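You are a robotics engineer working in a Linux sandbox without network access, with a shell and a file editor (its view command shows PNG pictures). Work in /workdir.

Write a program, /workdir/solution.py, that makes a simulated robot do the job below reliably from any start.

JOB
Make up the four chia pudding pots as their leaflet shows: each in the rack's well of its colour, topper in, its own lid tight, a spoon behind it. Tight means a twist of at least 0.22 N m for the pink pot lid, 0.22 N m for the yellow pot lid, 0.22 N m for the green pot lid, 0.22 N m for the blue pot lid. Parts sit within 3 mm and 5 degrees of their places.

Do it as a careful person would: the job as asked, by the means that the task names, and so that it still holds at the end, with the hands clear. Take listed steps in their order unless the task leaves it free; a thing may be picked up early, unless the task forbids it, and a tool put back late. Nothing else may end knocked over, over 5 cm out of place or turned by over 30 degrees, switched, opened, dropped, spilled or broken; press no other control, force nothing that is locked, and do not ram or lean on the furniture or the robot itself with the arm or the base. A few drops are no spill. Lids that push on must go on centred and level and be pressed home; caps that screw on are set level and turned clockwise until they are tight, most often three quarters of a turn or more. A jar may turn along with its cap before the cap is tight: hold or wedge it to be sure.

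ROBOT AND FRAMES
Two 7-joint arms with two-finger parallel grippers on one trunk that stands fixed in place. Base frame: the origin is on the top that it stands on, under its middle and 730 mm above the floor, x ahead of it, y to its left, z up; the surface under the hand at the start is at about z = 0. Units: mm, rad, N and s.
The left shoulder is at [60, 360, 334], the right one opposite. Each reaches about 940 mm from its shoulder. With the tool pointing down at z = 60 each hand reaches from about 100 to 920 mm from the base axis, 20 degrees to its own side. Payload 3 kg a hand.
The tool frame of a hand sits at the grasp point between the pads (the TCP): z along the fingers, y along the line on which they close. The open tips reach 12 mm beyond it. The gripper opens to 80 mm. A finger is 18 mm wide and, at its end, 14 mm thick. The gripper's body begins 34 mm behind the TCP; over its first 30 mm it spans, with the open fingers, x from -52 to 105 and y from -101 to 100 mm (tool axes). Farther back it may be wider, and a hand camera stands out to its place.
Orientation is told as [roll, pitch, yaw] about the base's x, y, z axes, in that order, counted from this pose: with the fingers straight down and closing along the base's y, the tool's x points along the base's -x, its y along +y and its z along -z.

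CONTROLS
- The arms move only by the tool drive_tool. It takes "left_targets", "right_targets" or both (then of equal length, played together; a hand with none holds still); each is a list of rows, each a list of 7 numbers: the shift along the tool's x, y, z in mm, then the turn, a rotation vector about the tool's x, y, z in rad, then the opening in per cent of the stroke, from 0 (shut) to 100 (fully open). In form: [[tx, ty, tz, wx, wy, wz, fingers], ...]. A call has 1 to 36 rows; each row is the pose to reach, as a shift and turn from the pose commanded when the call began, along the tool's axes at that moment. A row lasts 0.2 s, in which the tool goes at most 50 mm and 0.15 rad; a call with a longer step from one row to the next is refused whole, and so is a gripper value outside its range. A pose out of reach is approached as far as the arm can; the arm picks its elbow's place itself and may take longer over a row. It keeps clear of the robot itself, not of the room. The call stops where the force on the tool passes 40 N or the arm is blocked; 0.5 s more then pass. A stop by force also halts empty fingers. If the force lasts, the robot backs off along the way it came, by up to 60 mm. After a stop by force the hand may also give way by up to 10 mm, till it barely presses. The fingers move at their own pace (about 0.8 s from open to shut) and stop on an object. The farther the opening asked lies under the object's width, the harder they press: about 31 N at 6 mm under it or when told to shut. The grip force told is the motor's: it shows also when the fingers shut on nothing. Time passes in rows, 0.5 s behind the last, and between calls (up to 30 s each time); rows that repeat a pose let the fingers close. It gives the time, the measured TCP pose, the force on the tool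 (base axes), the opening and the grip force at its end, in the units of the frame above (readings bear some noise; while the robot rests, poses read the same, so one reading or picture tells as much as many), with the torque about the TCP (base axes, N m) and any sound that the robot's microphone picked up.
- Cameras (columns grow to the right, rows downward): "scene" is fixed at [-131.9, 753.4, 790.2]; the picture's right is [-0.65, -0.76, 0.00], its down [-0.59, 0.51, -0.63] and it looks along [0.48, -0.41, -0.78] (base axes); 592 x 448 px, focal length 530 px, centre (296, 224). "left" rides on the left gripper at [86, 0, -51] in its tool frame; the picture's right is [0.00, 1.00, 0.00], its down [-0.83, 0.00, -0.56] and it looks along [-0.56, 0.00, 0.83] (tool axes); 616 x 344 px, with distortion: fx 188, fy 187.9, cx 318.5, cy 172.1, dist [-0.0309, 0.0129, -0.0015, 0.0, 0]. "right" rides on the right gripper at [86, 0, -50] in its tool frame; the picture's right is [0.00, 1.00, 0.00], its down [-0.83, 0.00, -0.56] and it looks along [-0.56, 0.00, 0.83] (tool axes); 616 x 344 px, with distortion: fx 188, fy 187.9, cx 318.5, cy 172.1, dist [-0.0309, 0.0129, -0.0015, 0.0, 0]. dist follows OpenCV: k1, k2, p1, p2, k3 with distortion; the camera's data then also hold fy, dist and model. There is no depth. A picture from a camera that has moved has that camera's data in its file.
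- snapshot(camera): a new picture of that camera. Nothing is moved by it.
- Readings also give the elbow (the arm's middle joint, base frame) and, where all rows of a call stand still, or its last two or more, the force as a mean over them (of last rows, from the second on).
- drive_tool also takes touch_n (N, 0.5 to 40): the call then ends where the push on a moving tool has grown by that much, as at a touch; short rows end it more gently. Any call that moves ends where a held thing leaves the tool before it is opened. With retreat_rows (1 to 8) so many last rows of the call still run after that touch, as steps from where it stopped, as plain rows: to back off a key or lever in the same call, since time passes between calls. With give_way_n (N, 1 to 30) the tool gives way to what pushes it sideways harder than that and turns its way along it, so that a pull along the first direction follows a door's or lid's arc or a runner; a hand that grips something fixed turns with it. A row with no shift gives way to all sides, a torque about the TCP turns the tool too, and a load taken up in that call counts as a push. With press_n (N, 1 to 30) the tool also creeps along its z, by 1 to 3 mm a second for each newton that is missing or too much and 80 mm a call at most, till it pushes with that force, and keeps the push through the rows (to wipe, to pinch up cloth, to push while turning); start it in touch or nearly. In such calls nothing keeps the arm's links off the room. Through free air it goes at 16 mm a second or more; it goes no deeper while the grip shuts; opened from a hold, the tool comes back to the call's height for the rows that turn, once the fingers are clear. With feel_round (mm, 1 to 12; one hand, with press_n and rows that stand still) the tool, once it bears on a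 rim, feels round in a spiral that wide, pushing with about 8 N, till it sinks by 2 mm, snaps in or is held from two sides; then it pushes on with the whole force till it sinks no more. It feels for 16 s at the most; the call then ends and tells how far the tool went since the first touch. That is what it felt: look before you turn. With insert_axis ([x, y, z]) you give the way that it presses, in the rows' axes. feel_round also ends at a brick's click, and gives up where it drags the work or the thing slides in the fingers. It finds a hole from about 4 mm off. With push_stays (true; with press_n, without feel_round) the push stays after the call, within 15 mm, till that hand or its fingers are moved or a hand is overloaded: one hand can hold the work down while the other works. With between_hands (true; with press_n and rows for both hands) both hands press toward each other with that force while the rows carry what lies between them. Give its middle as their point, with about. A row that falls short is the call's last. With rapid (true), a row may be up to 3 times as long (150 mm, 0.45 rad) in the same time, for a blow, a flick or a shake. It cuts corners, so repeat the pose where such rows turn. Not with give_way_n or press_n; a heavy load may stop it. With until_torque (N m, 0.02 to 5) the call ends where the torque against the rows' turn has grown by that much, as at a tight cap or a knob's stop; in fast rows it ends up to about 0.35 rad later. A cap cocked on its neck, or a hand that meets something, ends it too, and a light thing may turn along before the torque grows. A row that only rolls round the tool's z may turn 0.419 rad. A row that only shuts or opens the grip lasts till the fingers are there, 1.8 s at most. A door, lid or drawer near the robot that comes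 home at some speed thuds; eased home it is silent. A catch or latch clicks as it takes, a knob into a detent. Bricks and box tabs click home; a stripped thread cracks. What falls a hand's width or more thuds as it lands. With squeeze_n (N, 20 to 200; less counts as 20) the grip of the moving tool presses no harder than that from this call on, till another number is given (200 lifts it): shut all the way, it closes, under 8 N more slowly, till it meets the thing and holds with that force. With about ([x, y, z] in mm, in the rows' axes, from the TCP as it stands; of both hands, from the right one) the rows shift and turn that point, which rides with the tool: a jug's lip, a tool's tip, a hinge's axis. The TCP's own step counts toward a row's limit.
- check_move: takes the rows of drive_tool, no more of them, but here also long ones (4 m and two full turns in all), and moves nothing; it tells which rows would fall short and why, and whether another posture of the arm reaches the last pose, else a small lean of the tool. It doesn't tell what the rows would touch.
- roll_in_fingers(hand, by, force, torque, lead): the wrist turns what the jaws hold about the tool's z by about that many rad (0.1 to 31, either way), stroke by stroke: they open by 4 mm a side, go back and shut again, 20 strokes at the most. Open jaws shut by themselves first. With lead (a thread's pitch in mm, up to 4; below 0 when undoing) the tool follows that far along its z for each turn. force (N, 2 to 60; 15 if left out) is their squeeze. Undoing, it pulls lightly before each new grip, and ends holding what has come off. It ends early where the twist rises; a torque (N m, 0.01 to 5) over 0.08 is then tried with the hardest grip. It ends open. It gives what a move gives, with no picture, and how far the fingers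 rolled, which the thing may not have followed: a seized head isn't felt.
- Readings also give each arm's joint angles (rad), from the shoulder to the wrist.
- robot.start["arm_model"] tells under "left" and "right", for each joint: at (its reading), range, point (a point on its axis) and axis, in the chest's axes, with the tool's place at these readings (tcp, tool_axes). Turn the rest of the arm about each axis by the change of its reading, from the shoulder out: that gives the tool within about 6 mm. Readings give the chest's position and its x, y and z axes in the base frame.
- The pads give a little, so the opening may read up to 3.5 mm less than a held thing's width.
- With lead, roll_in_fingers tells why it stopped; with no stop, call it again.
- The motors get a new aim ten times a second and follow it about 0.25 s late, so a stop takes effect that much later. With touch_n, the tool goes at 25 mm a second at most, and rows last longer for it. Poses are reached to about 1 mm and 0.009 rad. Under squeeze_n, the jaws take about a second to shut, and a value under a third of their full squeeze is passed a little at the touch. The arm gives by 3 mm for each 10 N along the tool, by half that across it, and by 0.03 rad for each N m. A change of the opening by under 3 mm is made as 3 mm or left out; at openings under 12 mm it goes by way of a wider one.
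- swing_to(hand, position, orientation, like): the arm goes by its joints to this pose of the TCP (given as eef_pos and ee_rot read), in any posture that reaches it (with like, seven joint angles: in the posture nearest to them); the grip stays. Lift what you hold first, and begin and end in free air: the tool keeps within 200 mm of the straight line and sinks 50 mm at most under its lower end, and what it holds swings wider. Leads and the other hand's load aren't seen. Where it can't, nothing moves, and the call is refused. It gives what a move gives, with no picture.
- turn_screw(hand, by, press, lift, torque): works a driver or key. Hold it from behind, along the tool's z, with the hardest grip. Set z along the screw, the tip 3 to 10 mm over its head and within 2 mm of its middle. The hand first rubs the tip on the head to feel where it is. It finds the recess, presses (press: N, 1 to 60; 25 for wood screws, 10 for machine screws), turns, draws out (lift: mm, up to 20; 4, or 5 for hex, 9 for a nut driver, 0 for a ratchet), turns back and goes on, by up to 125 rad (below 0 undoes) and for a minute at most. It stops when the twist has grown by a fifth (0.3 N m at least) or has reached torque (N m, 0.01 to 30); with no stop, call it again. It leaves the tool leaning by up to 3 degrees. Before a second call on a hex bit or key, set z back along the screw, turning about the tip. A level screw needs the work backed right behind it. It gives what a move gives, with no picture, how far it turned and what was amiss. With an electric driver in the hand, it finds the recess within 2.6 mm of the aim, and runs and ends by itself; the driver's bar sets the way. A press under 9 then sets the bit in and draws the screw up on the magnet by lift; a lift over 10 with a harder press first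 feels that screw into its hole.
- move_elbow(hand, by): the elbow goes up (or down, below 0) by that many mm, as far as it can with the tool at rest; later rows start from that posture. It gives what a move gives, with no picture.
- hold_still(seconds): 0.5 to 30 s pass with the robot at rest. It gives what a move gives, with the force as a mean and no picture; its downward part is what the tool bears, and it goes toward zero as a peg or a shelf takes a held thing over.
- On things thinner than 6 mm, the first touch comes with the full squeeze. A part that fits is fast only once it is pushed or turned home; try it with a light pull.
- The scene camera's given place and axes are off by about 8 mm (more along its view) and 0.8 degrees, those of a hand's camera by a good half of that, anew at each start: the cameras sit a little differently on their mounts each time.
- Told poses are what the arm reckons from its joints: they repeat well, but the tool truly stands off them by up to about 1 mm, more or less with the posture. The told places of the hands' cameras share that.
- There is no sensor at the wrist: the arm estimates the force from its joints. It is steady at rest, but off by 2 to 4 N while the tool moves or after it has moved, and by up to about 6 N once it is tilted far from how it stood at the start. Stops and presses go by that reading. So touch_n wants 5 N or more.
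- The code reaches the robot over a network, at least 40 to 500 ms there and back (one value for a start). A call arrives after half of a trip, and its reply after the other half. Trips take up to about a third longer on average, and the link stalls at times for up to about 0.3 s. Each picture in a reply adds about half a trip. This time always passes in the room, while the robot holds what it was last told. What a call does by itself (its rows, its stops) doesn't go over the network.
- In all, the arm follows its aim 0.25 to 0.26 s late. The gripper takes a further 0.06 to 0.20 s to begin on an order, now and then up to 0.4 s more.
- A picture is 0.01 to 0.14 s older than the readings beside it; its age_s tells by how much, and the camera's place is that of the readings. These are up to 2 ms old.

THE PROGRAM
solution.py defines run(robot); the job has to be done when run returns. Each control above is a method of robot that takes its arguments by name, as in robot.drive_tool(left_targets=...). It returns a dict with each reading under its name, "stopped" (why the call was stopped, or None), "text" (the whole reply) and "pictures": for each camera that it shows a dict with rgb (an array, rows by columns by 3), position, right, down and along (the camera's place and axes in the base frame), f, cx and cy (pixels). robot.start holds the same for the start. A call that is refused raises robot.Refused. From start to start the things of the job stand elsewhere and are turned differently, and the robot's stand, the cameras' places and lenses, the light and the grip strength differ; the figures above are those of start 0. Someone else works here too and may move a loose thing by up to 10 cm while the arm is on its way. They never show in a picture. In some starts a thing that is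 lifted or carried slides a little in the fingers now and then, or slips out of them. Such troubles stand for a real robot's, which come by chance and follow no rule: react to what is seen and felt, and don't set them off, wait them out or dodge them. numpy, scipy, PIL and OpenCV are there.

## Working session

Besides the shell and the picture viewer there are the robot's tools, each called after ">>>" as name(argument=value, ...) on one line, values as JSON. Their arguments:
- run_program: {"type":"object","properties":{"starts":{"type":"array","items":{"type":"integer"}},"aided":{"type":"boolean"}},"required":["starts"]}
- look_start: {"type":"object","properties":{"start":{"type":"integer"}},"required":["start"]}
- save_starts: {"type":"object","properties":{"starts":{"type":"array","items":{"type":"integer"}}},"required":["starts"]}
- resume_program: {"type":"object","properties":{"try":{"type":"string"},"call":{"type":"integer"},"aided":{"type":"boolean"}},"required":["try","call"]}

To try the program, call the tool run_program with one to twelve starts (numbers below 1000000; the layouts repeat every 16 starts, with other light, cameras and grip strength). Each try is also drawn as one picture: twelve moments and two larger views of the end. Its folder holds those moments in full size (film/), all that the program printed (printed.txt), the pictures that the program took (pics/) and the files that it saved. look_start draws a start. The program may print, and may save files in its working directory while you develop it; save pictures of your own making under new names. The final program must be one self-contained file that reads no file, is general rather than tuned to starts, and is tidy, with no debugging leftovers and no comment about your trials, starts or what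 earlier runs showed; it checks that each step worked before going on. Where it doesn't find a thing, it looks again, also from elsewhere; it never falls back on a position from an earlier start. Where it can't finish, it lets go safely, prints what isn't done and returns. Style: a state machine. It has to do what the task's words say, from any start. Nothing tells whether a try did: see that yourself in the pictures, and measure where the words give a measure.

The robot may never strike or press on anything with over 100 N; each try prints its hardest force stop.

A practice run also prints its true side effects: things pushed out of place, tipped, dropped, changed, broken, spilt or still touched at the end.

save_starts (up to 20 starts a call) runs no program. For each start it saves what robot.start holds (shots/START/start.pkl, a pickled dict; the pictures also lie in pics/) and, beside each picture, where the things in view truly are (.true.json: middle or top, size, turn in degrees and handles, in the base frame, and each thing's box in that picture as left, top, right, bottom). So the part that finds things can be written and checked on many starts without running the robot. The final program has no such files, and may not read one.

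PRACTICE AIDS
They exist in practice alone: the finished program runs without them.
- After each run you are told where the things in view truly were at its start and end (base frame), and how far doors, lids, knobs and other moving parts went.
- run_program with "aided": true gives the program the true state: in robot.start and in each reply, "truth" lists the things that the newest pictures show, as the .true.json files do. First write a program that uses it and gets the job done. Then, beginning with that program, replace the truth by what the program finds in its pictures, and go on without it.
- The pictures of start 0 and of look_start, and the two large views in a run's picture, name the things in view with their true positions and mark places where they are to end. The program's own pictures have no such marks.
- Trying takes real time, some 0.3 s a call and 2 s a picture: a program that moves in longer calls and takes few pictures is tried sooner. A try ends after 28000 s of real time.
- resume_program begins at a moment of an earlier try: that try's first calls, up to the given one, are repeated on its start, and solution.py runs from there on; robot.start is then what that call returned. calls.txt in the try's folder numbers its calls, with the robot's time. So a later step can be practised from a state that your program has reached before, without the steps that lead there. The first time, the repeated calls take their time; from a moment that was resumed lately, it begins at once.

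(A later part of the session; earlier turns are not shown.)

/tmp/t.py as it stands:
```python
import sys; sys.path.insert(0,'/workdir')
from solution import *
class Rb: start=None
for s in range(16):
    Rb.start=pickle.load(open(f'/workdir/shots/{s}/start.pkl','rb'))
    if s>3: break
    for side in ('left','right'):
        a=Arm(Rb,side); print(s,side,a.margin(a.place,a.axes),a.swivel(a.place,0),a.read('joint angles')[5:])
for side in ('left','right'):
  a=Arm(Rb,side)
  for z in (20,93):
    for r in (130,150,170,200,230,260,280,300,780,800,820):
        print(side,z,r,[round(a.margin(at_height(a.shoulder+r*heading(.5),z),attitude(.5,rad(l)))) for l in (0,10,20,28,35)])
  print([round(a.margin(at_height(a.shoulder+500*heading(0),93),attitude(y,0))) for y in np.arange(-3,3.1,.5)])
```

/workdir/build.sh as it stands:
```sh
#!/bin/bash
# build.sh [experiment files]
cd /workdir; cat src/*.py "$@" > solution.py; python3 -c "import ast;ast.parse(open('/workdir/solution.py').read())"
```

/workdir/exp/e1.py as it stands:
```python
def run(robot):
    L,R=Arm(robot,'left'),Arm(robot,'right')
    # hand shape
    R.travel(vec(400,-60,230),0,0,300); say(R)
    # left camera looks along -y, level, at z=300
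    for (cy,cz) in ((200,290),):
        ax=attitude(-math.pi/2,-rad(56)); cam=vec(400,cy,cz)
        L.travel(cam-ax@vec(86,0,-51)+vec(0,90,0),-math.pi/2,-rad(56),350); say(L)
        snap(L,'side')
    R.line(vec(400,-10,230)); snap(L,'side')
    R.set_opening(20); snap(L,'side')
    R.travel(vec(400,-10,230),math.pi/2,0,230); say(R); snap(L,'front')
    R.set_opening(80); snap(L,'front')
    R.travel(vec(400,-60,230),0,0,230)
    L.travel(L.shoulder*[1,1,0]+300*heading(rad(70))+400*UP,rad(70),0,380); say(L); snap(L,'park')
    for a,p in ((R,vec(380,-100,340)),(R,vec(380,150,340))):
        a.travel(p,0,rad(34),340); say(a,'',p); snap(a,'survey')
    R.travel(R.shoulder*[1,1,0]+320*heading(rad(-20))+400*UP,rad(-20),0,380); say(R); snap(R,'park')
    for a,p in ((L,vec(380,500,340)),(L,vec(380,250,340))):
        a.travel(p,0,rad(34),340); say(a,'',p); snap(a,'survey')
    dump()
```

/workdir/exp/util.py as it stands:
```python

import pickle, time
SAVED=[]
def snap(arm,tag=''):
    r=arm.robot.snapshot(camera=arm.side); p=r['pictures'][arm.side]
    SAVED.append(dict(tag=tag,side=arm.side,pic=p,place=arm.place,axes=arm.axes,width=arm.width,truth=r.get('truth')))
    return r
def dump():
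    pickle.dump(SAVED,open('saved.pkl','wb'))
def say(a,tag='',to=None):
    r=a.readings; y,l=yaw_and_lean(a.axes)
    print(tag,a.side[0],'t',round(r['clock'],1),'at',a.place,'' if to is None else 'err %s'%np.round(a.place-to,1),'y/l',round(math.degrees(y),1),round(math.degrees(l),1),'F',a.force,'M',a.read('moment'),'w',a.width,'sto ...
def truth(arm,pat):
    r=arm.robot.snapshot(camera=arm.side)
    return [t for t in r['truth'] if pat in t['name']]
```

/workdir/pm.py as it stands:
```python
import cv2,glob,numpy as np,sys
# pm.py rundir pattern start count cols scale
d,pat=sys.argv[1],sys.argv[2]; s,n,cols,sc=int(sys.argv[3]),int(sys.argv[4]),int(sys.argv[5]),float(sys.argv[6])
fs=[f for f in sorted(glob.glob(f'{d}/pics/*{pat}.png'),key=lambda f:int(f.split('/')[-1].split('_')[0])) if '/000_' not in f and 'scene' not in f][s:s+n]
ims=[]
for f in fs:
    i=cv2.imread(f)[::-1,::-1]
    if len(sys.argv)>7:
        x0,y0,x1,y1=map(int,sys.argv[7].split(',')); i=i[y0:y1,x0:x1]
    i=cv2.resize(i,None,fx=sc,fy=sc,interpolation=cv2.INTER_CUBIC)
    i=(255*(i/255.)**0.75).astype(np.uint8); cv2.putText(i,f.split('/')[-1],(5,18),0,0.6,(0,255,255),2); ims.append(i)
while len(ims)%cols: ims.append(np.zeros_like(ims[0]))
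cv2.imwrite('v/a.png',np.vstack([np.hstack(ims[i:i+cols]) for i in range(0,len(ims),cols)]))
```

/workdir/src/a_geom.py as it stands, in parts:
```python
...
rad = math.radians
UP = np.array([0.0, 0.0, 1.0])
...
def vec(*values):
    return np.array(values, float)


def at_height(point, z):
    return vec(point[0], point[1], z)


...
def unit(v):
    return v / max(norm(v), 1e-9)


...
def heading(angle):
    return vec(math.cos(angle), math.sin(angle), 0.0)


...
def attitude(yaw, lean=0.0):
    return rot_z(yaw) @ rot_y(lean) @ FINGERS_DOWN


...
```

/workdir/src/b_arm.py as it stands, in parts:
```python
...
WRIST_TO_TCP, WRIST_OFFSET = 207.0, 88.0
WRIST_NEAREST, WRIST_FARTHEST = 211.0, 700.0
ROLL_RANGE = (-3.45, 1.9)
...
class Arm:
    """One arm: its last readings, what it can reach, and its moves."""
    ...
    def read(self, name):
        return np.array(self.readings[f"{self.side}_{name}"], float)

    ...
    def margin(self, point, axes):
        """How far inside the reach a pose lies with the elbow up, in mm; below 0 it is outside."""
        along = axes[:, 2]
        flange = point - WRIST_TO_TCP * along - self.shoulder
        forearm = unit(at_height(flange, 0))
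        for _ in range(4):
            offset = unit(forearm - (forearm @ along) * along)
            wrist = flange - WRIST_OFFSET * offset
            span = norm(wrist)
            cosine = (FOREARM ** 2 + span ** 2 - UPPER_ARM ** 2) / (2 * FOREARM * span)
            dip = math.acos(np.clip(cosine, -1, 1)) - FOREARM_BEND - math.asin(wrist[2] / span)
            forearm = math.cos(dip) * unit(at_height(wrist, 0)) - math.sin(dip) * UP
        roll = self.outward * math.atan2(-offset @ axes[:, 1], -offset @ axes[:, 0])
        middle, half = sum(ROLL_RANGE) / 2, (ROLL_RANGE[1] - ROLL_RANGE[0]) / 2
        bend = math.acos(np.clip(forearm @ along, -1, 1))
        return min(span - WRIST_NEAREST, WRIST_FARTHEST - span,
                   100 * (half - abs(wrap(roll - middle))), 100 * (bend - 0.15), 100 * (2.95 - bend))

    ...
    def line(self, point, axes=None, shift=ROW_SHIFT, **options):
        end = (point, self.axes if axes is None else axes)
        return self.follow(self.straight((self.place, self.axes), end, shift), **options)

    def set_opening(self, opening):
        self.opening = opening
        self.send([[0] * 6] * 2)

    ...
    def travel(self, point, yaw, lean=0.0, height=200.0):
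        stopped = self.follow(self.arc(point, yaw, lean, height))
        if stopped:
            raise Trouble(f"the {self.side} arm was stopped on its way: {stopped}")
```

```bash
cd /workdir; python3 - <<'E'
s=open('src/b_arm.py').read()
s=s.replace("""        forearm = unit(at_height(flange, 0))
        for _ in range(4):
            offset = unit(forearm - (forearm @ along) * along)
""","""        forearm = ahead = unit(at_height(flange, 0))
        for _ in range(4):
            offset = unit(forearm - (forearm @ along) * along)
            offset *= math.copysign(1, offset @ np.cross(np.cross(ahead, UP), along) * -1)
""")
s=s.replace("bend = math.acos(np.clip(forearm @ along, -1, 1))","bend = math.atan2(forearm @ offset, forearm @ along)")
s=s.replace("100 * (bend - 0.15)","100 * (bend + 0.4)").replace("211.0, 700.0","209.0, 705.0")
s=s.replace("offset @ np.cross(np.cross(ahead, UP), along) * -1)","offset @ np.cross(along, np.cross(ahead, UP)) * -1)")
open('src/b_arm.py','w').write(s)
import numpy as np
print(np.cross([0,0,-1],np.cross([1,0,0],[0,0,1])))
E
./build.sh exp/util.py exp/e1.py; python3 /tmp/t.py | head -20
```

```text
[-1  0  0]
0 left 102.52822577780029 -0.09215278279283345 [ 0.812 -0.119]
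0 right 121.13925362801625 -0.6886074637198376 [1.171 0.7  ]
1 left 157.42434436245915 -0.07039921455252629 [ 0.953 -0.075]
1 right 96.11463937766143 -0.37700567726699075 [1.189 0.396]
2 left 149.33135501283797 0.3581406994900622 [1.035 0.311]
2 right 148.89783777271762 -0.27424766891079 [1.04 0.29]
3 left 162.90099143746738 0.10779436040089885 [0.899 0.094]
3 right 137.26393455228242 -0.5273606544771754 [1.131 0.529]
left 20 130 [-94, -85, -61, -34, -9]
left 20 150 [-85, -72, -44, -17, 9]
left 20 170 [-74, -56, -27, 1, 27]
left 20 200 [-54, -32, -1, 28, 55]
left 20 230 [-31, -6, 27, 56, 83]
left 20 260 [-6, 21, 55, 85, 112]
left 20 280 [11, 39, 74, 104, 131]
left 20 300 [29, 58, 93, 123, 150]
left 20 780 [5, -30, -68, -100, -127]
left 20 800 [-15, -50, -88, -119, -147]
left 20 820 [-35, -70, -108, -139, -167]
left 93 130 [-155, -127, -90, -59, -31]
```

```bash
cd /workdir; sed -i 's/offset @ np.cross(along, np.cross(ahead, UP)) \* -1)/offset @ np.cross(along, np.cross(UP, ahead)))/' src/b_arm.py; ./build.sh exp/util.py exp/e1.py; python3 /tmp/t.py | head -3
```

```text
0 left 102.52822577780029 -0.09215278279283345 [ 0.812 -0.119]
0 right 121.13925362801625 -0.6886074637198376 [1.171 0.7  ]
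1 left 157.42434436245915 -0.07039921455252629 [ 0.953 -0.075]
```

>>> run_program(starts=[0], aided=true)

```text
start 0: the program ran to its end; ended at 57 s after 25 calls; force stops 0; side effects: none; picture: runs/012_start0/film.png
truly, at the start (base frame, mm): white pot rack middle [323.0, 250.0, 20.0], turned -90.0 degrees; pink pudding pot middle [370.0, -64.0, 39.0], turned -104.0 degrees; bamboo spoon middle [471.0, 319.0, 20.0], turned 90.0 degrees; yellow pudding pot middle [442.0, 415.0, 39.0], turned -78.0 degrees; granola topper middle [213.0, 480.0, 13.0], turned -117.0 degrees; bamboo spoon middle [471.0, 273.0, 20.0], turned 90.0 degrees; green pudding pot middle [310.0, 547.0, 39.0], turned 106.0 degrees; strawberry topper middle [345.0, 470.0, 13.0], turned -93.0 degrees; bamboo spoon middle [471.0, 227.0, 20.0], turned 90.0 degrees; blue pudding pot middle [429.0, 97.0, 39.0], turned -107.0 degrees; granola topper middle [323.0, 11.0, 13.0], turned -89.0 degrees; bamboo spoon middle [471.0, 181.0, 20.0], turned 90.0 degrees; pink pot lid middle [100.0, 504.0, 14.0], turned -139.0 degrees; green pot lid middle [506.0, -87.0, 14.0], turned 72.0 degrees; blue pot lid middle [460.0, 560.0, 14.0], turned -71.0 degrees; grey spoon comb middle [455.0, 250.0, 10.0], turned -90.0 degrees
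truly, at the end (base frame, mm): white pot rack middle [323.0, 250.0, 20.0], turned -90.0 degrees; pink pudding pot middle [370.0, -64.0, 39.0], turned -104.0 degrees; strawberry topper middle [281.0, -59.0, 13.0], turned 85.0 degrees; bamboo spoon middle [471.0, 319.0, 20.0], turned 90.0 degrees; yellow pudding pot middle [442.0, 415.0, 39.0], turned -78.0 degrees; granola topper middle [213.0, 480.0, 13.0], turned -117.0 degrees; bamboo spoon middle [471.0, 273.0, 20.0], turned 90.0 degrees; green pudding pot middle [310.0, 547.0, 39.0], turned 106.0 degrees; strawberry topper middle [345.0, 470.0, 13.0], turned -93.0 degrees; bamboo spoon middle [471.0, 227.0, 20.0], turned 90.0 degrees; blue pudding pot middle [429.0, 97.0, 39.0], turned -107.0 degrees; granola topper middle [323.0, 11.0, 13.0], turned -89.0 degrees; bamboo spoon middle [471.0, 181.0, 20.0], turned 90.0 degrees; pink pot lid middle [100.0, 504.0, 14.0], turned -139.0 degrees; yellow pot lid middle [153.0, 148.0, 14.0], turned -113.0 degrees; green pot lid middle [506.0, -87.0, 14.0], turned 72.0 degrees
 r t 2.5 at [399.4 -59.7 230.3]  y/l -0.0 0.0 F [-0.9 -0.7 -0.6] M [0.14 0.19 0.09] w 79.9 stop None m 118 q [ 0.61 -0.13  0.12  2.51  0.02  0.76  0.71]
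 l t 8.2 at [400.2 199.7 332.6]  y/l -90.0 -56.1 F [ 0.7  0.7 -0.9] M [-0.5   0.09  0.03] w 79.9 stop None m 77 q [ 0.94 -0.82 -0.82  2.82  0.56  0.77 -1.72]
 r t 17.4 at [400.2 -10.  230.3]  y/l 89.8 0.1 F [-0.6 -1.6  0.9] M [ 0.27 -0.1  -0.04] w 20.4 stop None m 161 q [ 0.65 -0.03  0.15  2.39  0.01  0.78 -0.78]
 l t 35.0 at [163.1 642.8 400.1]  y/l 69.9 0.1 F [0.1 0.3 0.6] M [-0.18  0.22  0.19] w 79.9 stop None m 116 q [-1.02 -0.85 -0.16  2.62 -0.12  1.37  0.12]
 r t 38.3 at [379.9 -99.5 340.8] err [-0.1  0.5  0.8] y/l 0.2 34.0 F [ 0.6  1.  -1.8] M [0.02 0.34 0.24] w 79.7 stop None m 92 q [ 0.54 -0.1  -0.01  2.14  0.29  1.62  0.47]
 r t 41.6 at [380.6 150.2 338.4] err [ 0.6  0.2 -1.6] y/l 0.1 34.4 F [-0.3  0.3 -3. ] M [-0.03  0.15  0.17] w 79.7 stop None m 79 q [0.72 0.42 0.17 1.49 0.38 1.64 0.84]
 r t 48.3 at [ 358.1 -470.3  398.4]  y/l -20.5 -0.1 F [-0.5 -0.6  0.4] M [0.23 0.02 0.05] w 79.7 stop None m 120 q [ 0.09 -0.83 -0.34  2.58 -0.25  1.37  0.26]
 l t 53.0 at [380.3 500.6 340.2] err [0.3 0.6 0.2] y/l 0.0 34.1 F [0.7 1.  1.7] M [-0.23  0.01  0.19] w 79.9 stop None m 87 q [-0.49 -0.24  0.17  2.29 -0.15  1.66 -0.3 ]
 l t 56.4 at [380.2 249.4 340.6] err [ 0.2 -0.6  0.6] y/l 0.1 33.7 F [1.4 0.9 1.5] M [-0.12  0.23  0.  ] w 79.9 stop None m 86 q [-0.27 -0.3   0.48  2.31  0.22  1.7   0.11]
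```

```bash
cd /workdir; ls runs/012_start0; python3 pm.py runs/012_start0 "" 0 12 3 1.0
```

```text
calls.txt
film
film.png
pics
printed.txt
saved.pkl
solution.py
```

View /workdir/v/a.png

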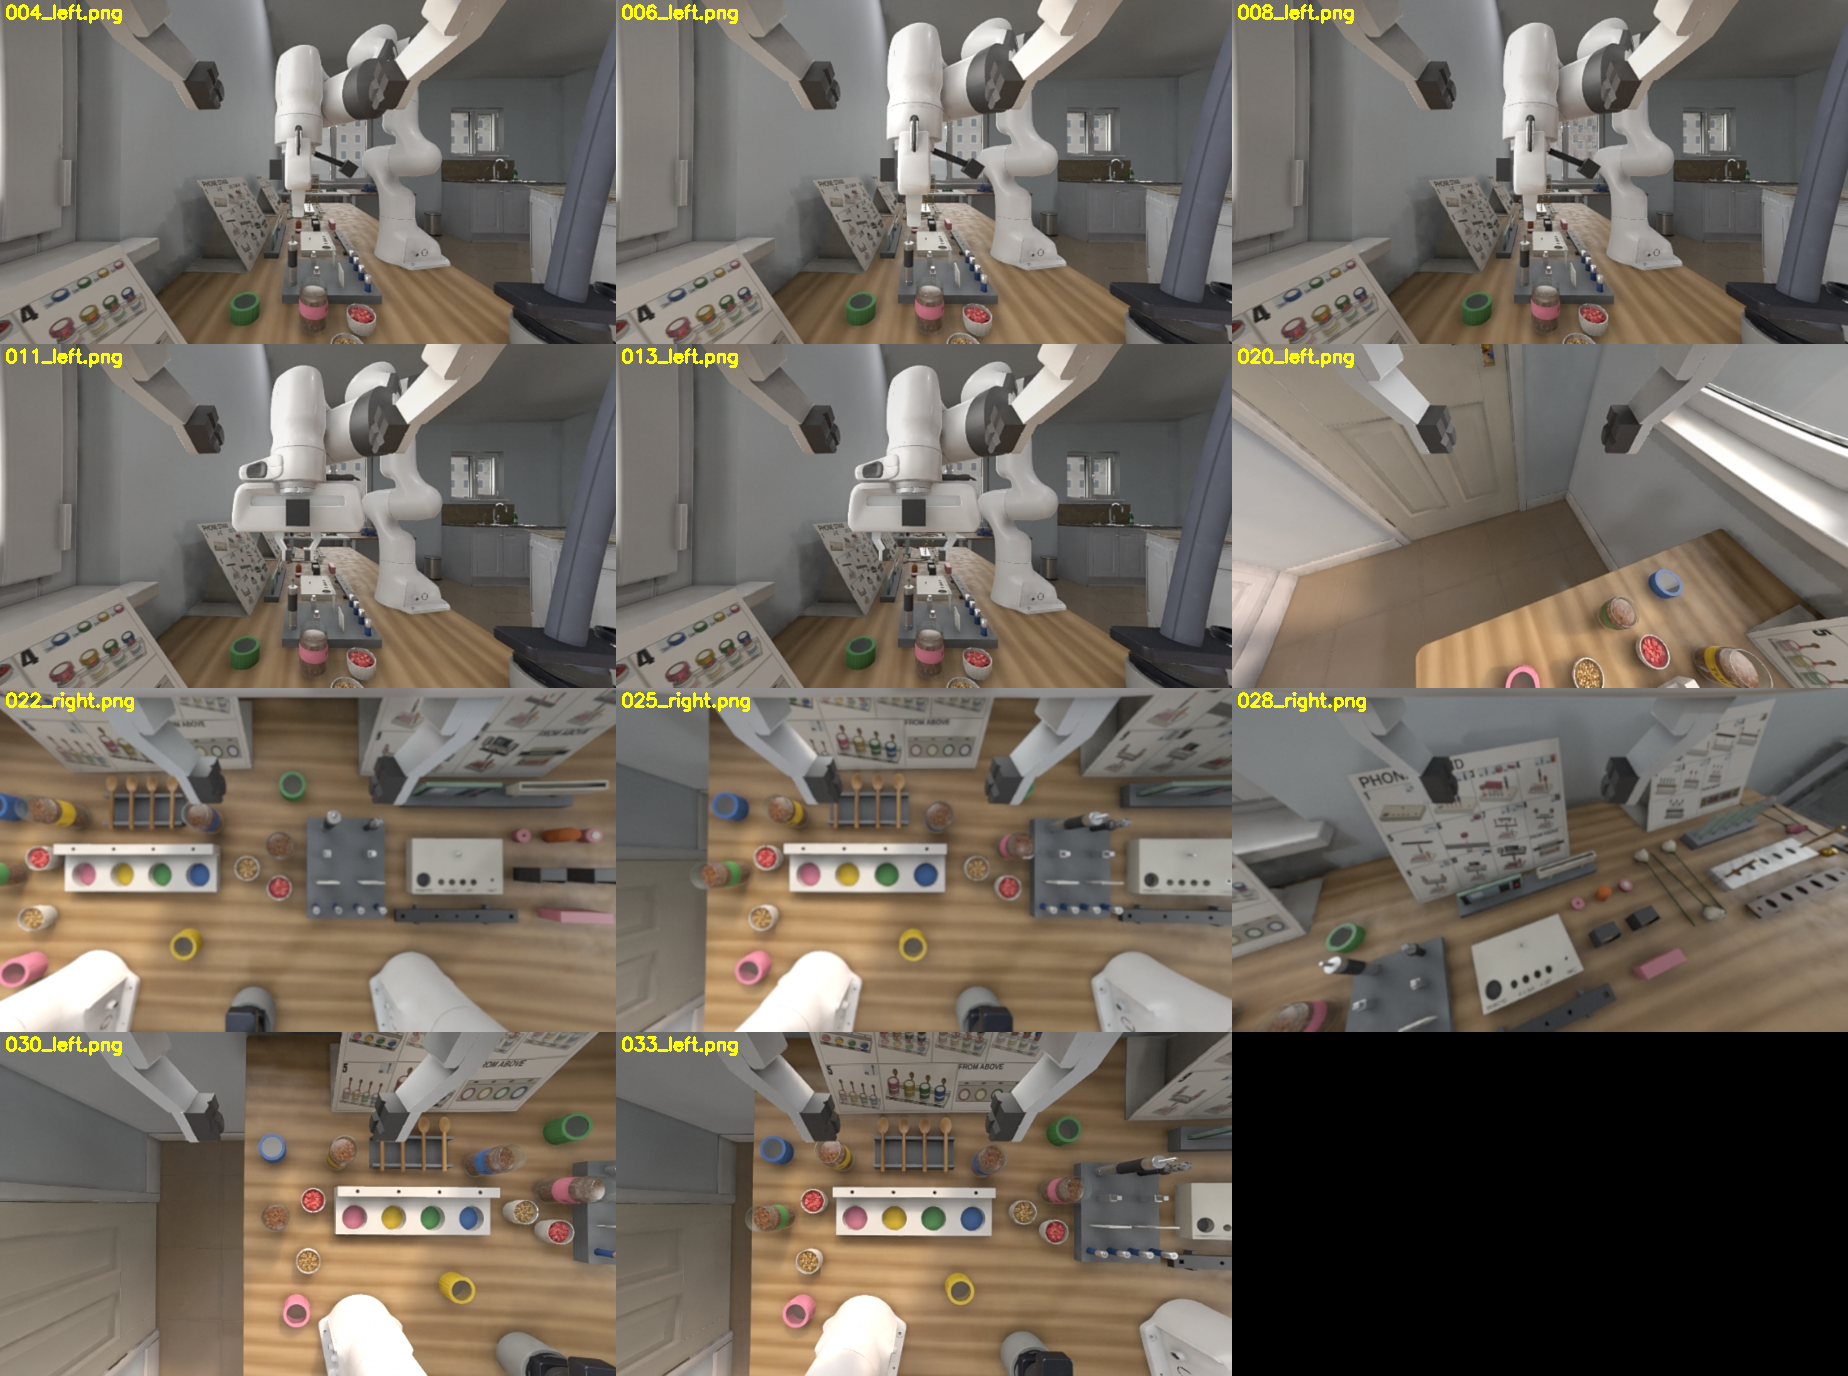

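```bash
cd /workdir; cat > dev/vz.py <<'E'
import numpy as np, cv2, pickle
def proj(p,X):
    X=np.asarray(X,float); d=X-p['position']; x=d@p['right']; y=d@p['down']; z=d@p['along']
    x,y=x/z,y/z; k1,k2,p1,p2,k3=p['dist']; r2=x*x+y*y; f=1+k1*r2+k2*r2**2+k3*r2**3
    return np.stack([p['cx']+p['f']*(x*f+2*p1*x*y+p2*(r2+2*x*x)),p['cy']+p['fy']*(y*f+p1*(r2+2*y*y)+2*p2*x*y)],-1)
def rect(p,o,a,b,ra,rb,s=3,grid=20):
    A,Bv=np.meshgrid(np.arange(ra[0],ra[1],1/s),np.arange(rb[1],rb[0],-1/s))
    uv=proj(p,np.array(o)+A[...,None]*np.array(a)+Bv[...,None]*np.array(b)).astype(np.float32)
    im=cv2.remap(p['rgb'][...,::-1].copy(),uv[...,0],uv[...,1],cv2.INTER_CUBIC)
    if grid:
        o=im.copy()
        for u in range(-1000,1000,grid):
            x=int((u-ra[0])*s); cv2.line(o,(x,0),(x,9999),(0,255,255),1); cv2.putText(im,str(u),(x+1,12),0,.35,(0,0,255),1);cv2.putText(o,str(u),(x+1,12),0,.35,(0,0,255),1)
            y=int((rb[1]-u)*s); cv2.line(o,(0,y),(9999,y),(0,255,255),1); cv2.putText(im,str(u),(1,y-2),0,.35,(0,0,255),1);cv2.putText(o,str(u),(1,y-2),0,.35,(0,0,255),1)
        im=cv2.addWeighted(im,.7,o,.3,0)
    return im
E
python3 - <<'E'
import sys; sys.path.insert(0,'dev')
from vz import *
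S=pickle.load(open('runs/012_start0/saved.pkl','rb'))
a=rect(S[1]['pic'],(400,-10,230),(-1,0,0),(0,0,1),(-120,140),(-30,300),3)
b=rect(S[4]['pic'],(400,-10,230),(-1,0,0),(0,0,1),(-140,140),(-30,300),3)
cv2.imwrite('v/a.png',np.hstack([a,b]))
E
```

```text
(no output)
```

View /workdir/v/a.png

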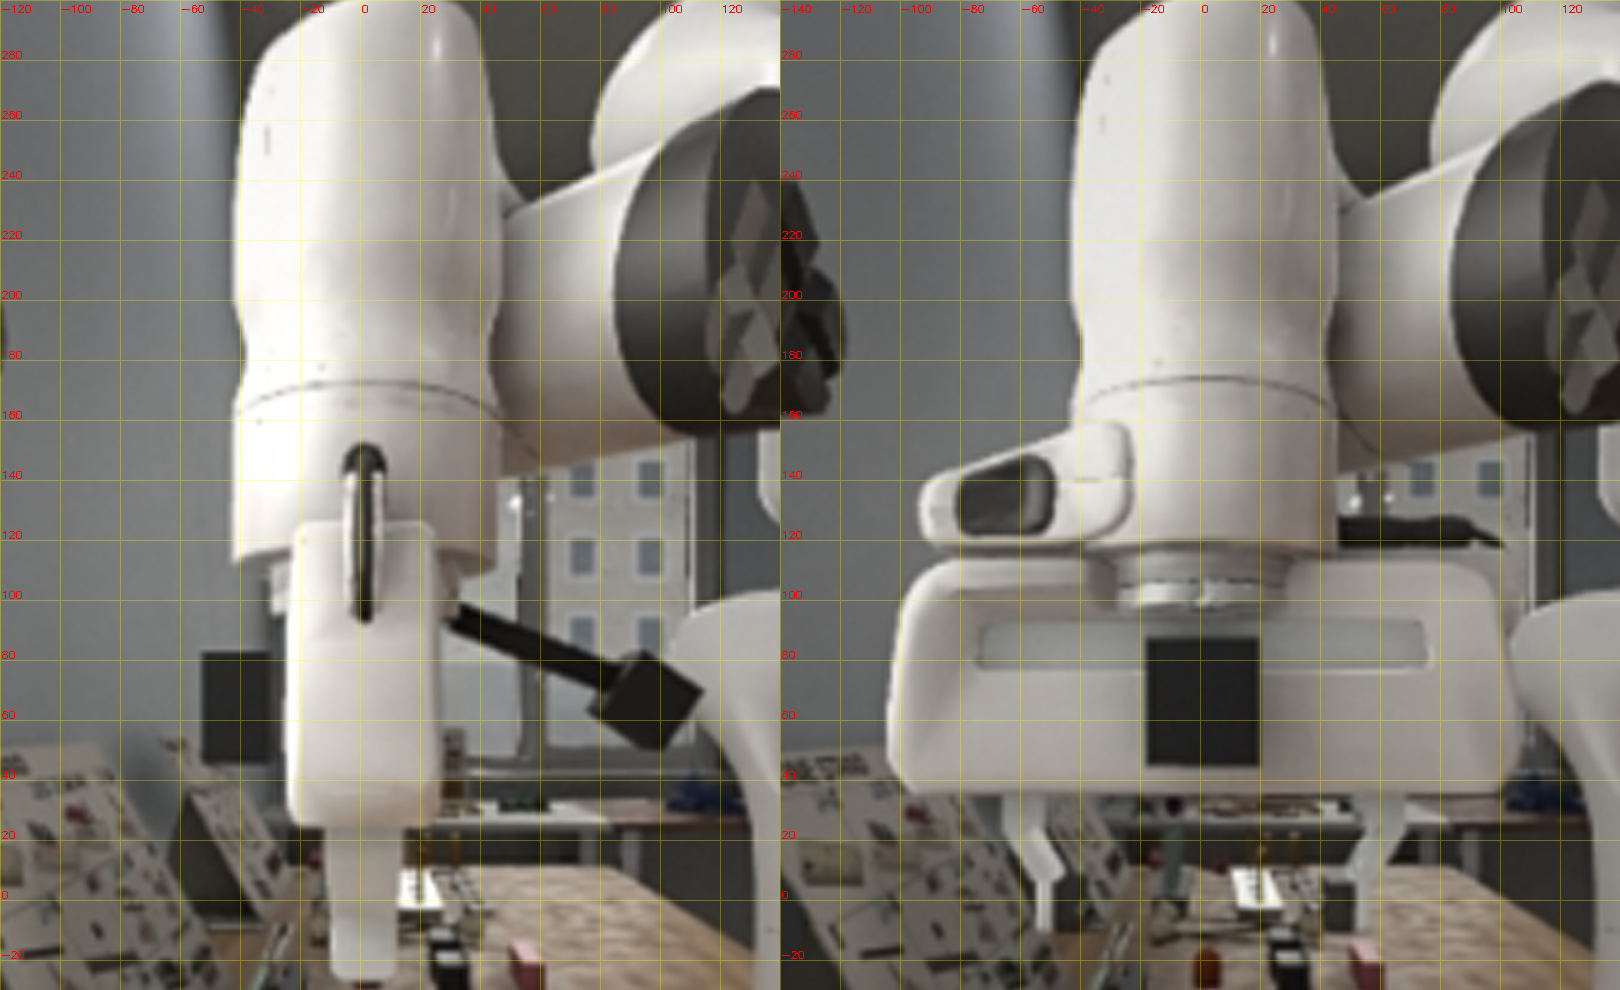

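```bash
cd /workdir; cat > exp/e2.py <<'E'
def run(robot):
    L,R=Arm(robot,'left'),Arm(robot,'right')
    L.travel(L.shoulder*[1,1,0]+300*heading(rad(50))+400*UP,rad(50),0,380)
    a=rad(30); g=vec(471+9,181,19.5)
    ax=attitude(0,a)
    R.opening=26
    R.travel(g-110*ax[:,2],0,a,250); say(R); snap(R,'sp_pre')
    R.line(g-30*ax[:,2],ax); say(R); snap(R,'sp_pre2')
    R.line(g,ax,10,touch_n=7); R.line(g,ax); say(R,'',g); snap(R,'sp_at')
    R.set_opening(0); say(R); snap(R,'sp_held')
    R.line(g+40*UP,ax,10); say(R); snap(R,'sp_lift')
    hole=vec(364,121,40)
    R.travel(vec(450,121,250),0,a,250); say(R)
    R.travel(vec(430,121,250),math.pi,a,250); say(R)
    ax=attitude(math.pi,a-math.pi/2)
    R.line(vec(400,121,220),ax); say(R); snap(R,'sp_up')
    top=hole+(68.5+8)*UP
    R.line(top+40*UP,ax);R.line(top,ax,10);R.line(top,ax); say(R,'',top); snap(R,'sp_over')
    ax2=attitude(-math.pi/2,-rad(25))
    L.travel(vec(364,270,150),-math.pi/2,-rad(25),250); say(L); snap(L,'side')
    for dx,dy in [(0,0),(1.5,0),(3,0),(-1.5,0),(-3,0),(0,1.5),(0,3),(0,-1.5),(0,-3)]:
        t=top+vec(dx,dy,-5)
        R.line(t,ax); R.line(t,ax); p=R.place
        R.line(t-12*UP,ax,3,touch_n=5); say(R,f'{dx},{dy} {np.round(p-t,1)}',hole+68.5*UP)
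        snap(L,'side'); snap(R,'peck')
        R.line(at_height(R.place,top[2]),ax,5)
    dump()
E
./build.sh exp/util.py exp/e2.py; cat > sh.sh <<'E'
d=${1:-$(ls -d runs/*/ | tail -1)}
cat $d/printed.txt | tr -s ' ' | cut -c1-240
E
```

```text
(no output)
```

>>> run_program(starts=[0], aided=true)

```text
start 0: the program ran to its end; ended at 110 s after 77 calls; force stops 1, the hardest at 40 N; side effects: none; picture: runs/013_start0/film.png
truly, at the start (base frame, mm): white pot rack middle [323.0, 250.0, 20.0], turned -90.0 degrees; pink pudding pot middle [370.0, -64.0, 39.0], turned -104.0 degrees; bamboo spoon middle [471.0, 319.0, 20.0], turned 90.0 degrees; yellow pudding pot middle [442.0, 415.0, 39.0], turned -78.0 degrees; granola topper middle [213.0, 480.0, 13.0], turned -117.0 degrees; bamboo spoon middle [471.0, 273.0, 20.0], turned 90.0 degrees; green pudding pot middle [310.0, 547.0, 39.0], turned 106.0 degrees; strawberry topper middle [345.0, 470.0, 13.0], turned -93.0 degrees; bamboo spoon middle [471.0, 227.0, 20.0], turned 90.0 degrees; blue pudding pot middle [429.0, 97.0, 39.0], turned -107.0 degrees; granola topper middle [323.0, 11.0, 13.0], turned -89.0 degrees; bamboo spoon middle [471.0, 181.0, 20.0], turned 90.0 degrees; pink pot lid middle [100.0, 504.0, 14.0], turned -139.0 degrees; green pot lid middle [506.0, -87.0, 14.0], turned 72.0 degrees; blue pot lid middle [460.0, 560.0, 14.0], turned -71.0 degrees; grey spoon comb middle [455.0, 250.0, 10.0], turned -90.0 degrees
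truly, at the end (base frame, mm): white pot rack middle [323.0, 250.0, 20.0], turned -90.0 degrees; pink pudding pot middle [370.0, -64.0, 39.0], turned -104.0 degrees; strawberry topper middle [281.0, -59.0, 13.0], turned 85.0 degrees; bamboo spoon middle [463.0, 323.0, 20.0], turned 88.0 degrees; yellow pudding pot middle [442.0, 415.0, 39.0], turned -78.0 degrees; granola topper middle [213.0, 480.0, 13.0], turned -117.0 degrees; bamboo spoon middle [460.0, 278.0, 20.0], turned 90.0 degrees; green pudding pot middle [310.0, 547.0, 39.0], turned 106.0 degrees; strawberry topper middle [345.0, 470.0, 13.0], turned -93.0 degrees; bamboo spoon middle [460.0, 232.0, 20.0], turned 89.0 degrees; blue pudding pot middle [428.0, 97.0, 39.0], turned -107.0 degrees; granola topper middle [323.0, 11.0, 13.0], turned -89.0 degrees; bamboo spoon middle [463.0, 185.0, 20.0], turned 90.0 degrees; pink pot lid middle [100.0, 504.0, 14.0], turned -139.0 degrees; yellow pot lid middle [153.0, 148.0, 14.0], turned -113.0 degrees; green pot lid middle [506.0, -87.0, 14.0], turned 72.0 degrees
23] w 0.0 stop None m 85 q [0.5  0.55 0.35 1.53 0.2  1.46 0.78]
 r t 30.1 at [430.2 120.2 250.5]  y/l 179.5 30.0 F [-1.2 -2.6  2.1] M [0.15 0.2  0.11] w 0.0 stop None m 139 q [ 0.39  0.22  0.61  2.13 -0.9   0.74 -1.5 ]
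 r t 33.6 at [400.1 121.3 219.6]  y/l -179.6 -60.3 F [ 1.   1.8 -3.1] M [-0.07  0.11  0.43] w 0.0 stop None m 61 q [ 0.15  0.94  0.85  1.4   0.16  1.72 -2.2 ]
 r t 39.8 at [364.1 121.1 116.7] err [0.1 0.1 0.2] y/l 180.0 -59.8 F [ 0.7  1.3 -2.6] M [-0.13  0.24  0.31] w 0.0 stop None m 86 q [ 0.17  1.02  0.8   1.55  0.11  1.5  -2.26]
 l t 46.2 at [362.3 269.7 149.4]  y/l -90.2 -25.2 F [-0.5  0.4  0.1] M [-0.32  0.02 -0.04] w 79.9 stop None m 11 q [ 0.93 -0.47 -0.92  3.03  0.18  0.39 -1.69]
0,0 [-0.2  0.2  0.3] r t 50.9 at [363.7 121.   99.9] err [-0.3  0.  -8.6] y/l 179.9 -59.8 F [-0.2  1.2 -1.7] M [-0.08 -0.02  0.42] w 0.0 stop None m 84 q [ 0.18  1.05  0.78  1.54  0.1   1.48 -2.27]
1.5,0 [ 0.2 -0.4 -0.1] r t 57.7 at [365.4 121.1 100. ] err [ 1.4  0.1 -8.5] y/l 180.0 -59.8 F [-0.2  1.7 -2.7] M [-0.19 -0.07  0.34] w 0.0 stop None m 83 q [ 0.18  1.05  0.78  1.53  0.1   1.49 -2.27]
3,0 [-0.2 -0.5 -0.6] r t 64.5 at [366.8 120.2  99.9] err [ 2.8 -0.8 -8.6] y/l 179.9 -59.8 F [ 1.6  2.7 -2.5] M [-0.09  0.27  0.59] w 0.0 stop None m 83 q [ 0.18  1.06  0.78  1.53  0.1   1.49 -2.27]
-1.5,0 [-0.1  0.4  0.1] r t 71.5 at [362.6 120.4  99.5] err [-1.4 -0.6 -9. ] y/l 180.0 -59.8 F [ 1.5  2.  -2.8] M [-0.1   0.35  0.37] w 0.0 stop None m 85 q [ 0.17  1.05  0.79  1.54  0.1   1.48 -2.27]
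-3,0 [-0.1 -0.3  0.6] r t 78.5 at [361.2 121.2  99. ] err [-2.8  0.2 -9.5] y/l -179.9 -60.4 F [ 1.2  1.7 -3.1] M [0.03 0.28 0.44] w 0.0 stop None m 84 q [ 0.18  1.06  0.79  1.54  0.1   1.49 -2.27]
0,1.5 [-0.3  0.5  0.6] r t 85.5 at [363.7 122.1  99.7] err [-0.3  1.1 -8.8] y/l 180.0 -59.7 F [ 0.6  2.  -2.9] M [-0.09  0.1   0.39] w 0.0 stop None m 84 q [ 0.18  1.06  0.79  1.54  0.09  1.48 -2.27]
0,3 [-0.1  0.2  0.3] r t 92.5 at [363.9 123.9  99.4] err [-0.1  2.9 -9.1] y/l 180.0 -60.0 F [ 1.9  2.8 -4.7] M [-0.05  0.43  0.46] w 0.0 stop None m 82 q [ 0.18  1.06  0.79  1.52  0.09  1.49 -2.26]
0,-1.5 [ 0.  -0.4  0.5] r t 99.6 at [364.1 119.9  99.2] err [ 0.1 -1.1 -9.3] y/l 180.0 -60.0 F [ 1.   1.6 -2.9] M [0.05 0.15 0.27] w 0.0 stop None m 84 q [ 0.17  1.06  0.79  1.54  0.09  1.49 -2.26]
0,-3 [0.5 0.6 0.2] r t 106.7 at [364.  117.8  99.1] err [ 0.  -3.2 -9.4] y/l -179.9 -60.0 F [ 1.2  1.4 -2.4] M [-0.15  0.29  0.47] w 0.0 stop None m 85 q [ 0.16  1.06  0.79  1.54  0.09  1.49 -2.26]
```

```bash
cd /workdir; bash sh.sh | head -8; python3 pm.py runs/013_start0 "" 0 9 3 1.0
```

```text
 r t 7.0 at [535.1 181.2 115.1] y/l 0.1 29.8 F [ 0.4 0.3 -0.4] M [-0.02 0.04 0.22] w 25.8 stop None m -5 q [0.62 1.17 0.29 0.79 0.09 1.58 0.77]
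 r t 9.1 at [494.3 180.9 46.3] y/l 0.1 30.3 F [-0.5 2.4 -0.6] M [-0.15 -0.07 0.47] w 25.8 stop None m 20 q [0.62 1.11 0.3 1.08 0.11 1.34 0.75]
 r t 12.8 at [487.8 181.8 33.9] err [ 7.8 0.8 14.4] y/l -0.1 29.2 F [ 6.8 -4.1 21.5] M [-0.15 -0.04 0.29] w 26.0 stop None m 25 q [0.62 1.11 0.29 1.13 0.1 1.29 0.76]
 r t 14.6 at [487.7 181. 32.4] y/l 0.2 29.2 F [-0.5 0.3 -0.6] M [-0.01 0.04 0.18] w 16.8 stop stopped in row 1 (right hand): the force on the tool passed its limit at 40 N (the readings are from after the stop); the commanded pose is now th
 r t 16.7 at [480.1 181.8 60.5] y/l 0.2 29.8 F [ 0.3 0. -1.9] M [ 0.17 0.12 -0.04] w 0.0 stop None m 31 q [0.62 1.04 0.3 1.18 0.12 1.31 0.77]
 r t 19.9 at [449.9 121.3 250. ] y/l -0.4 30.1 F [ 0.1 1.2 -2.2] M [-0.07 0.37 0.23] w 0.0 stop None m 85 q [0.5 0.55 0.35 1.53 0.2 1.46 0.78]
 r t 30.1 at [430.2 120.2 250.5] y/l 179.5 30.0 F [-1.2 -2.6 2.1] M [0.15 0.2 0.11] w 0.0 stop None m 139 q [ 0.39 0.22 0.61 2.13 -0.9 0.74 -1.5 ]
 r t 33.6 at [400.1 121.3 219.6] y/l -179.6 -60.3 F [ 1. 1.8 -3.1] M [-0.07 0.11 0.43] w 0.0 stop None m 61 q [ 0.15 0.94 0.85 1.4 0.16 1.72 -2.2 ]
```

View /workdir/v/a.png

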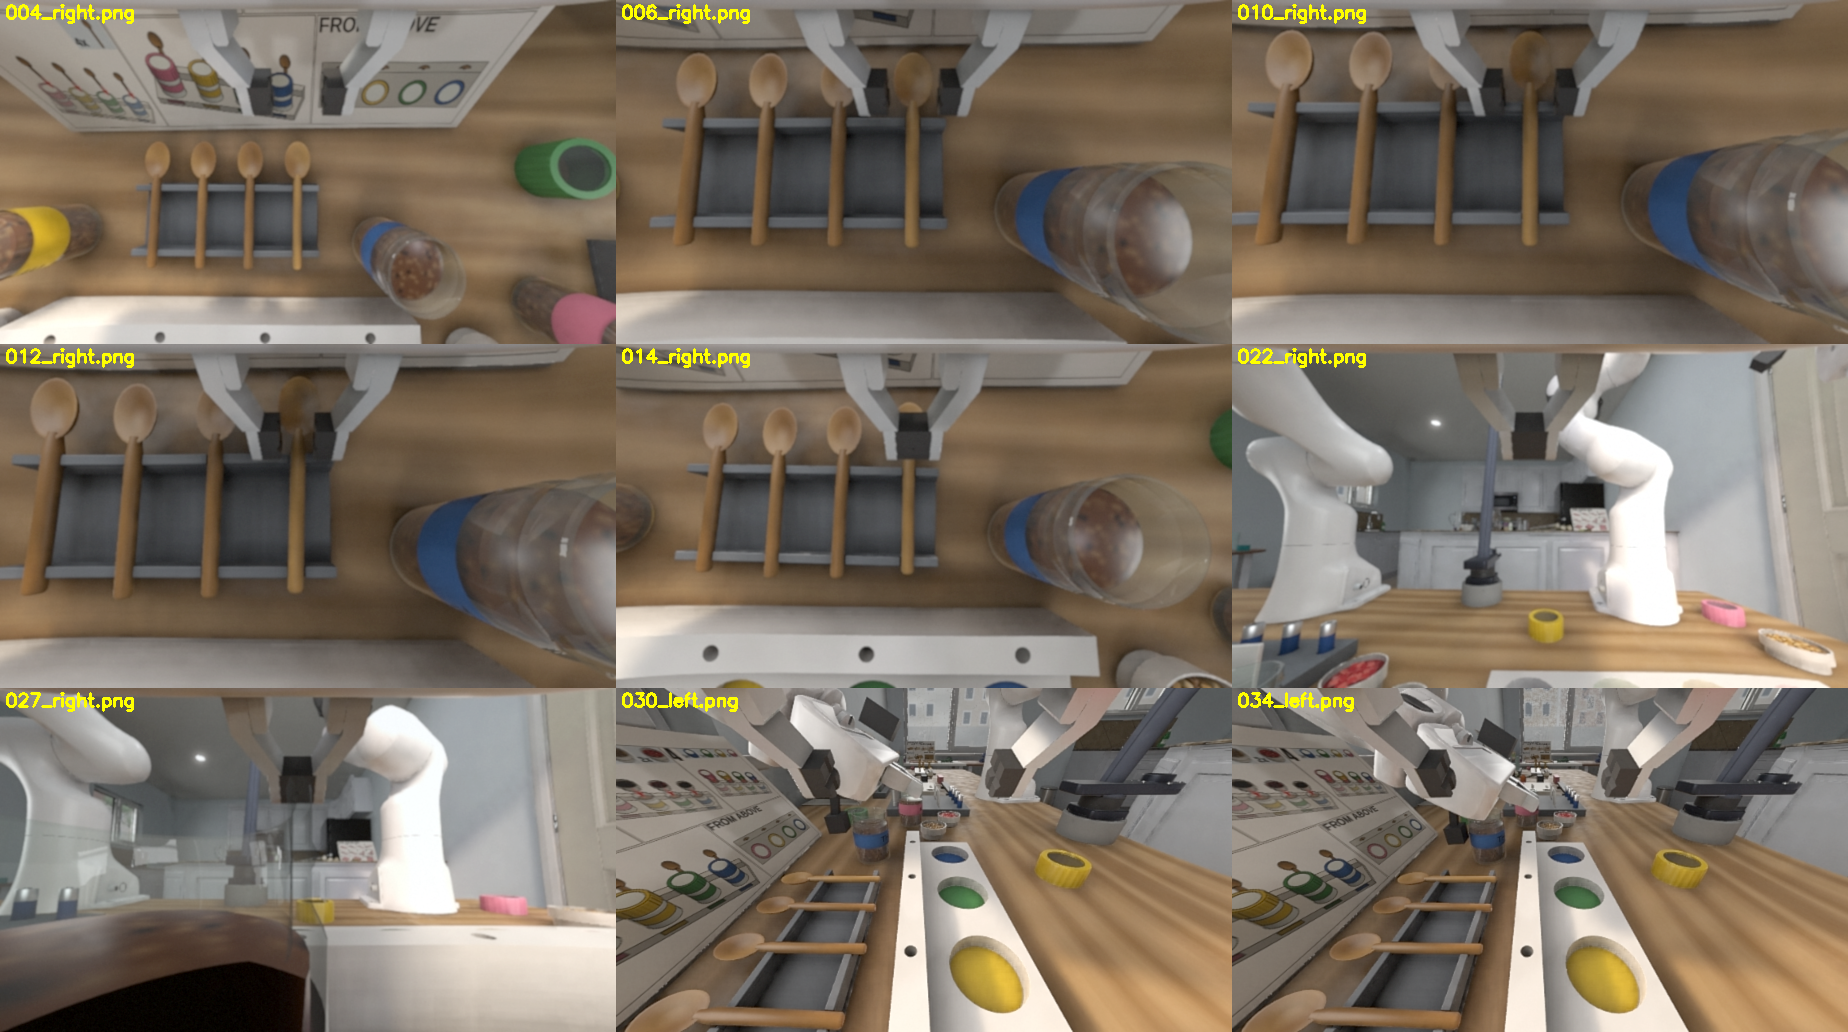

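```bash
cd /workdir; cat > exp/e2.py <<'E'
def run(robot):
    R,L=Arm(robot,'left'),Arm(robot,'right')
    L.travel(L.shoulder*[1,1,0]+400*heading(rad(20))+400*UP,rad(20),0,380)
    a=rad(35); g=vec(469,273,19.5)
    ax=attitude(0,a)
    R.opening=26
    R.travel(g-110*ax[:,2],0,a,250); say(R); snap(R,'sp_pre')
    R.line(g-35*ax[:,2],ax); R.line(g-30*ax[:,2],ax); say(R); snap(R,'sp_pre2')
    R.line(g,ax,10,touch_n=7); say(R,'',g); snap(R,'sp_at')
    R.set_opening(0); say(R); snap(R,'sp_held')
    R.line(g+40*UP,ax,10); say(R); snap(R,'sp_lift')
    hole=vec(364,293,40)
    R.travel(vec(450,293,250),0,a,250); say(R)
    R.travel(vec(450,293,250),math.pi,a,250); say(R)
    ax=attitude(math.pi,a-math.pi/2)
    R.line(vec(400,293,220),ax); say(R); snap(R,'sp_up')
    top=hole+(57.5+8)*UP
    R.line(top+40*UP,ax);R.line(top,ax,10);R.line(top,ax); say(R,'',top); snap(R,'sp_over')
    L.travel(vec(364,190,150),math.pi/2,-rad(25),250); say(L); snap(L,'side')
    for dx,dy in [(0,0),(1.5,0),(3,0),(-1.5,0),(-3,0),(0,1.5),(0,3),(0,-1.5),(0,-3)]:
        t=top+vec(dx,dy,-4)
        R.line(t,ax); R.line(t,ax); p=R.place
        R.line(t-12*UP,ax,3,touch_n=5); say(R,f'{dx},{dy} {np.round(p-t,1)}',hole+57.5*UP)
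        snap(L,'side'); snap(R,'peck')
        R.line(at_height(R.place,top[2]),ax,5)
    dump()
E
sed -i "s/'stop',r\['stopped'\]/'stop',str(r['stopped'])[:60]/" exp/util.py
./build.sh exp/util.py exp/e2.py
```

```text
(no output)
```

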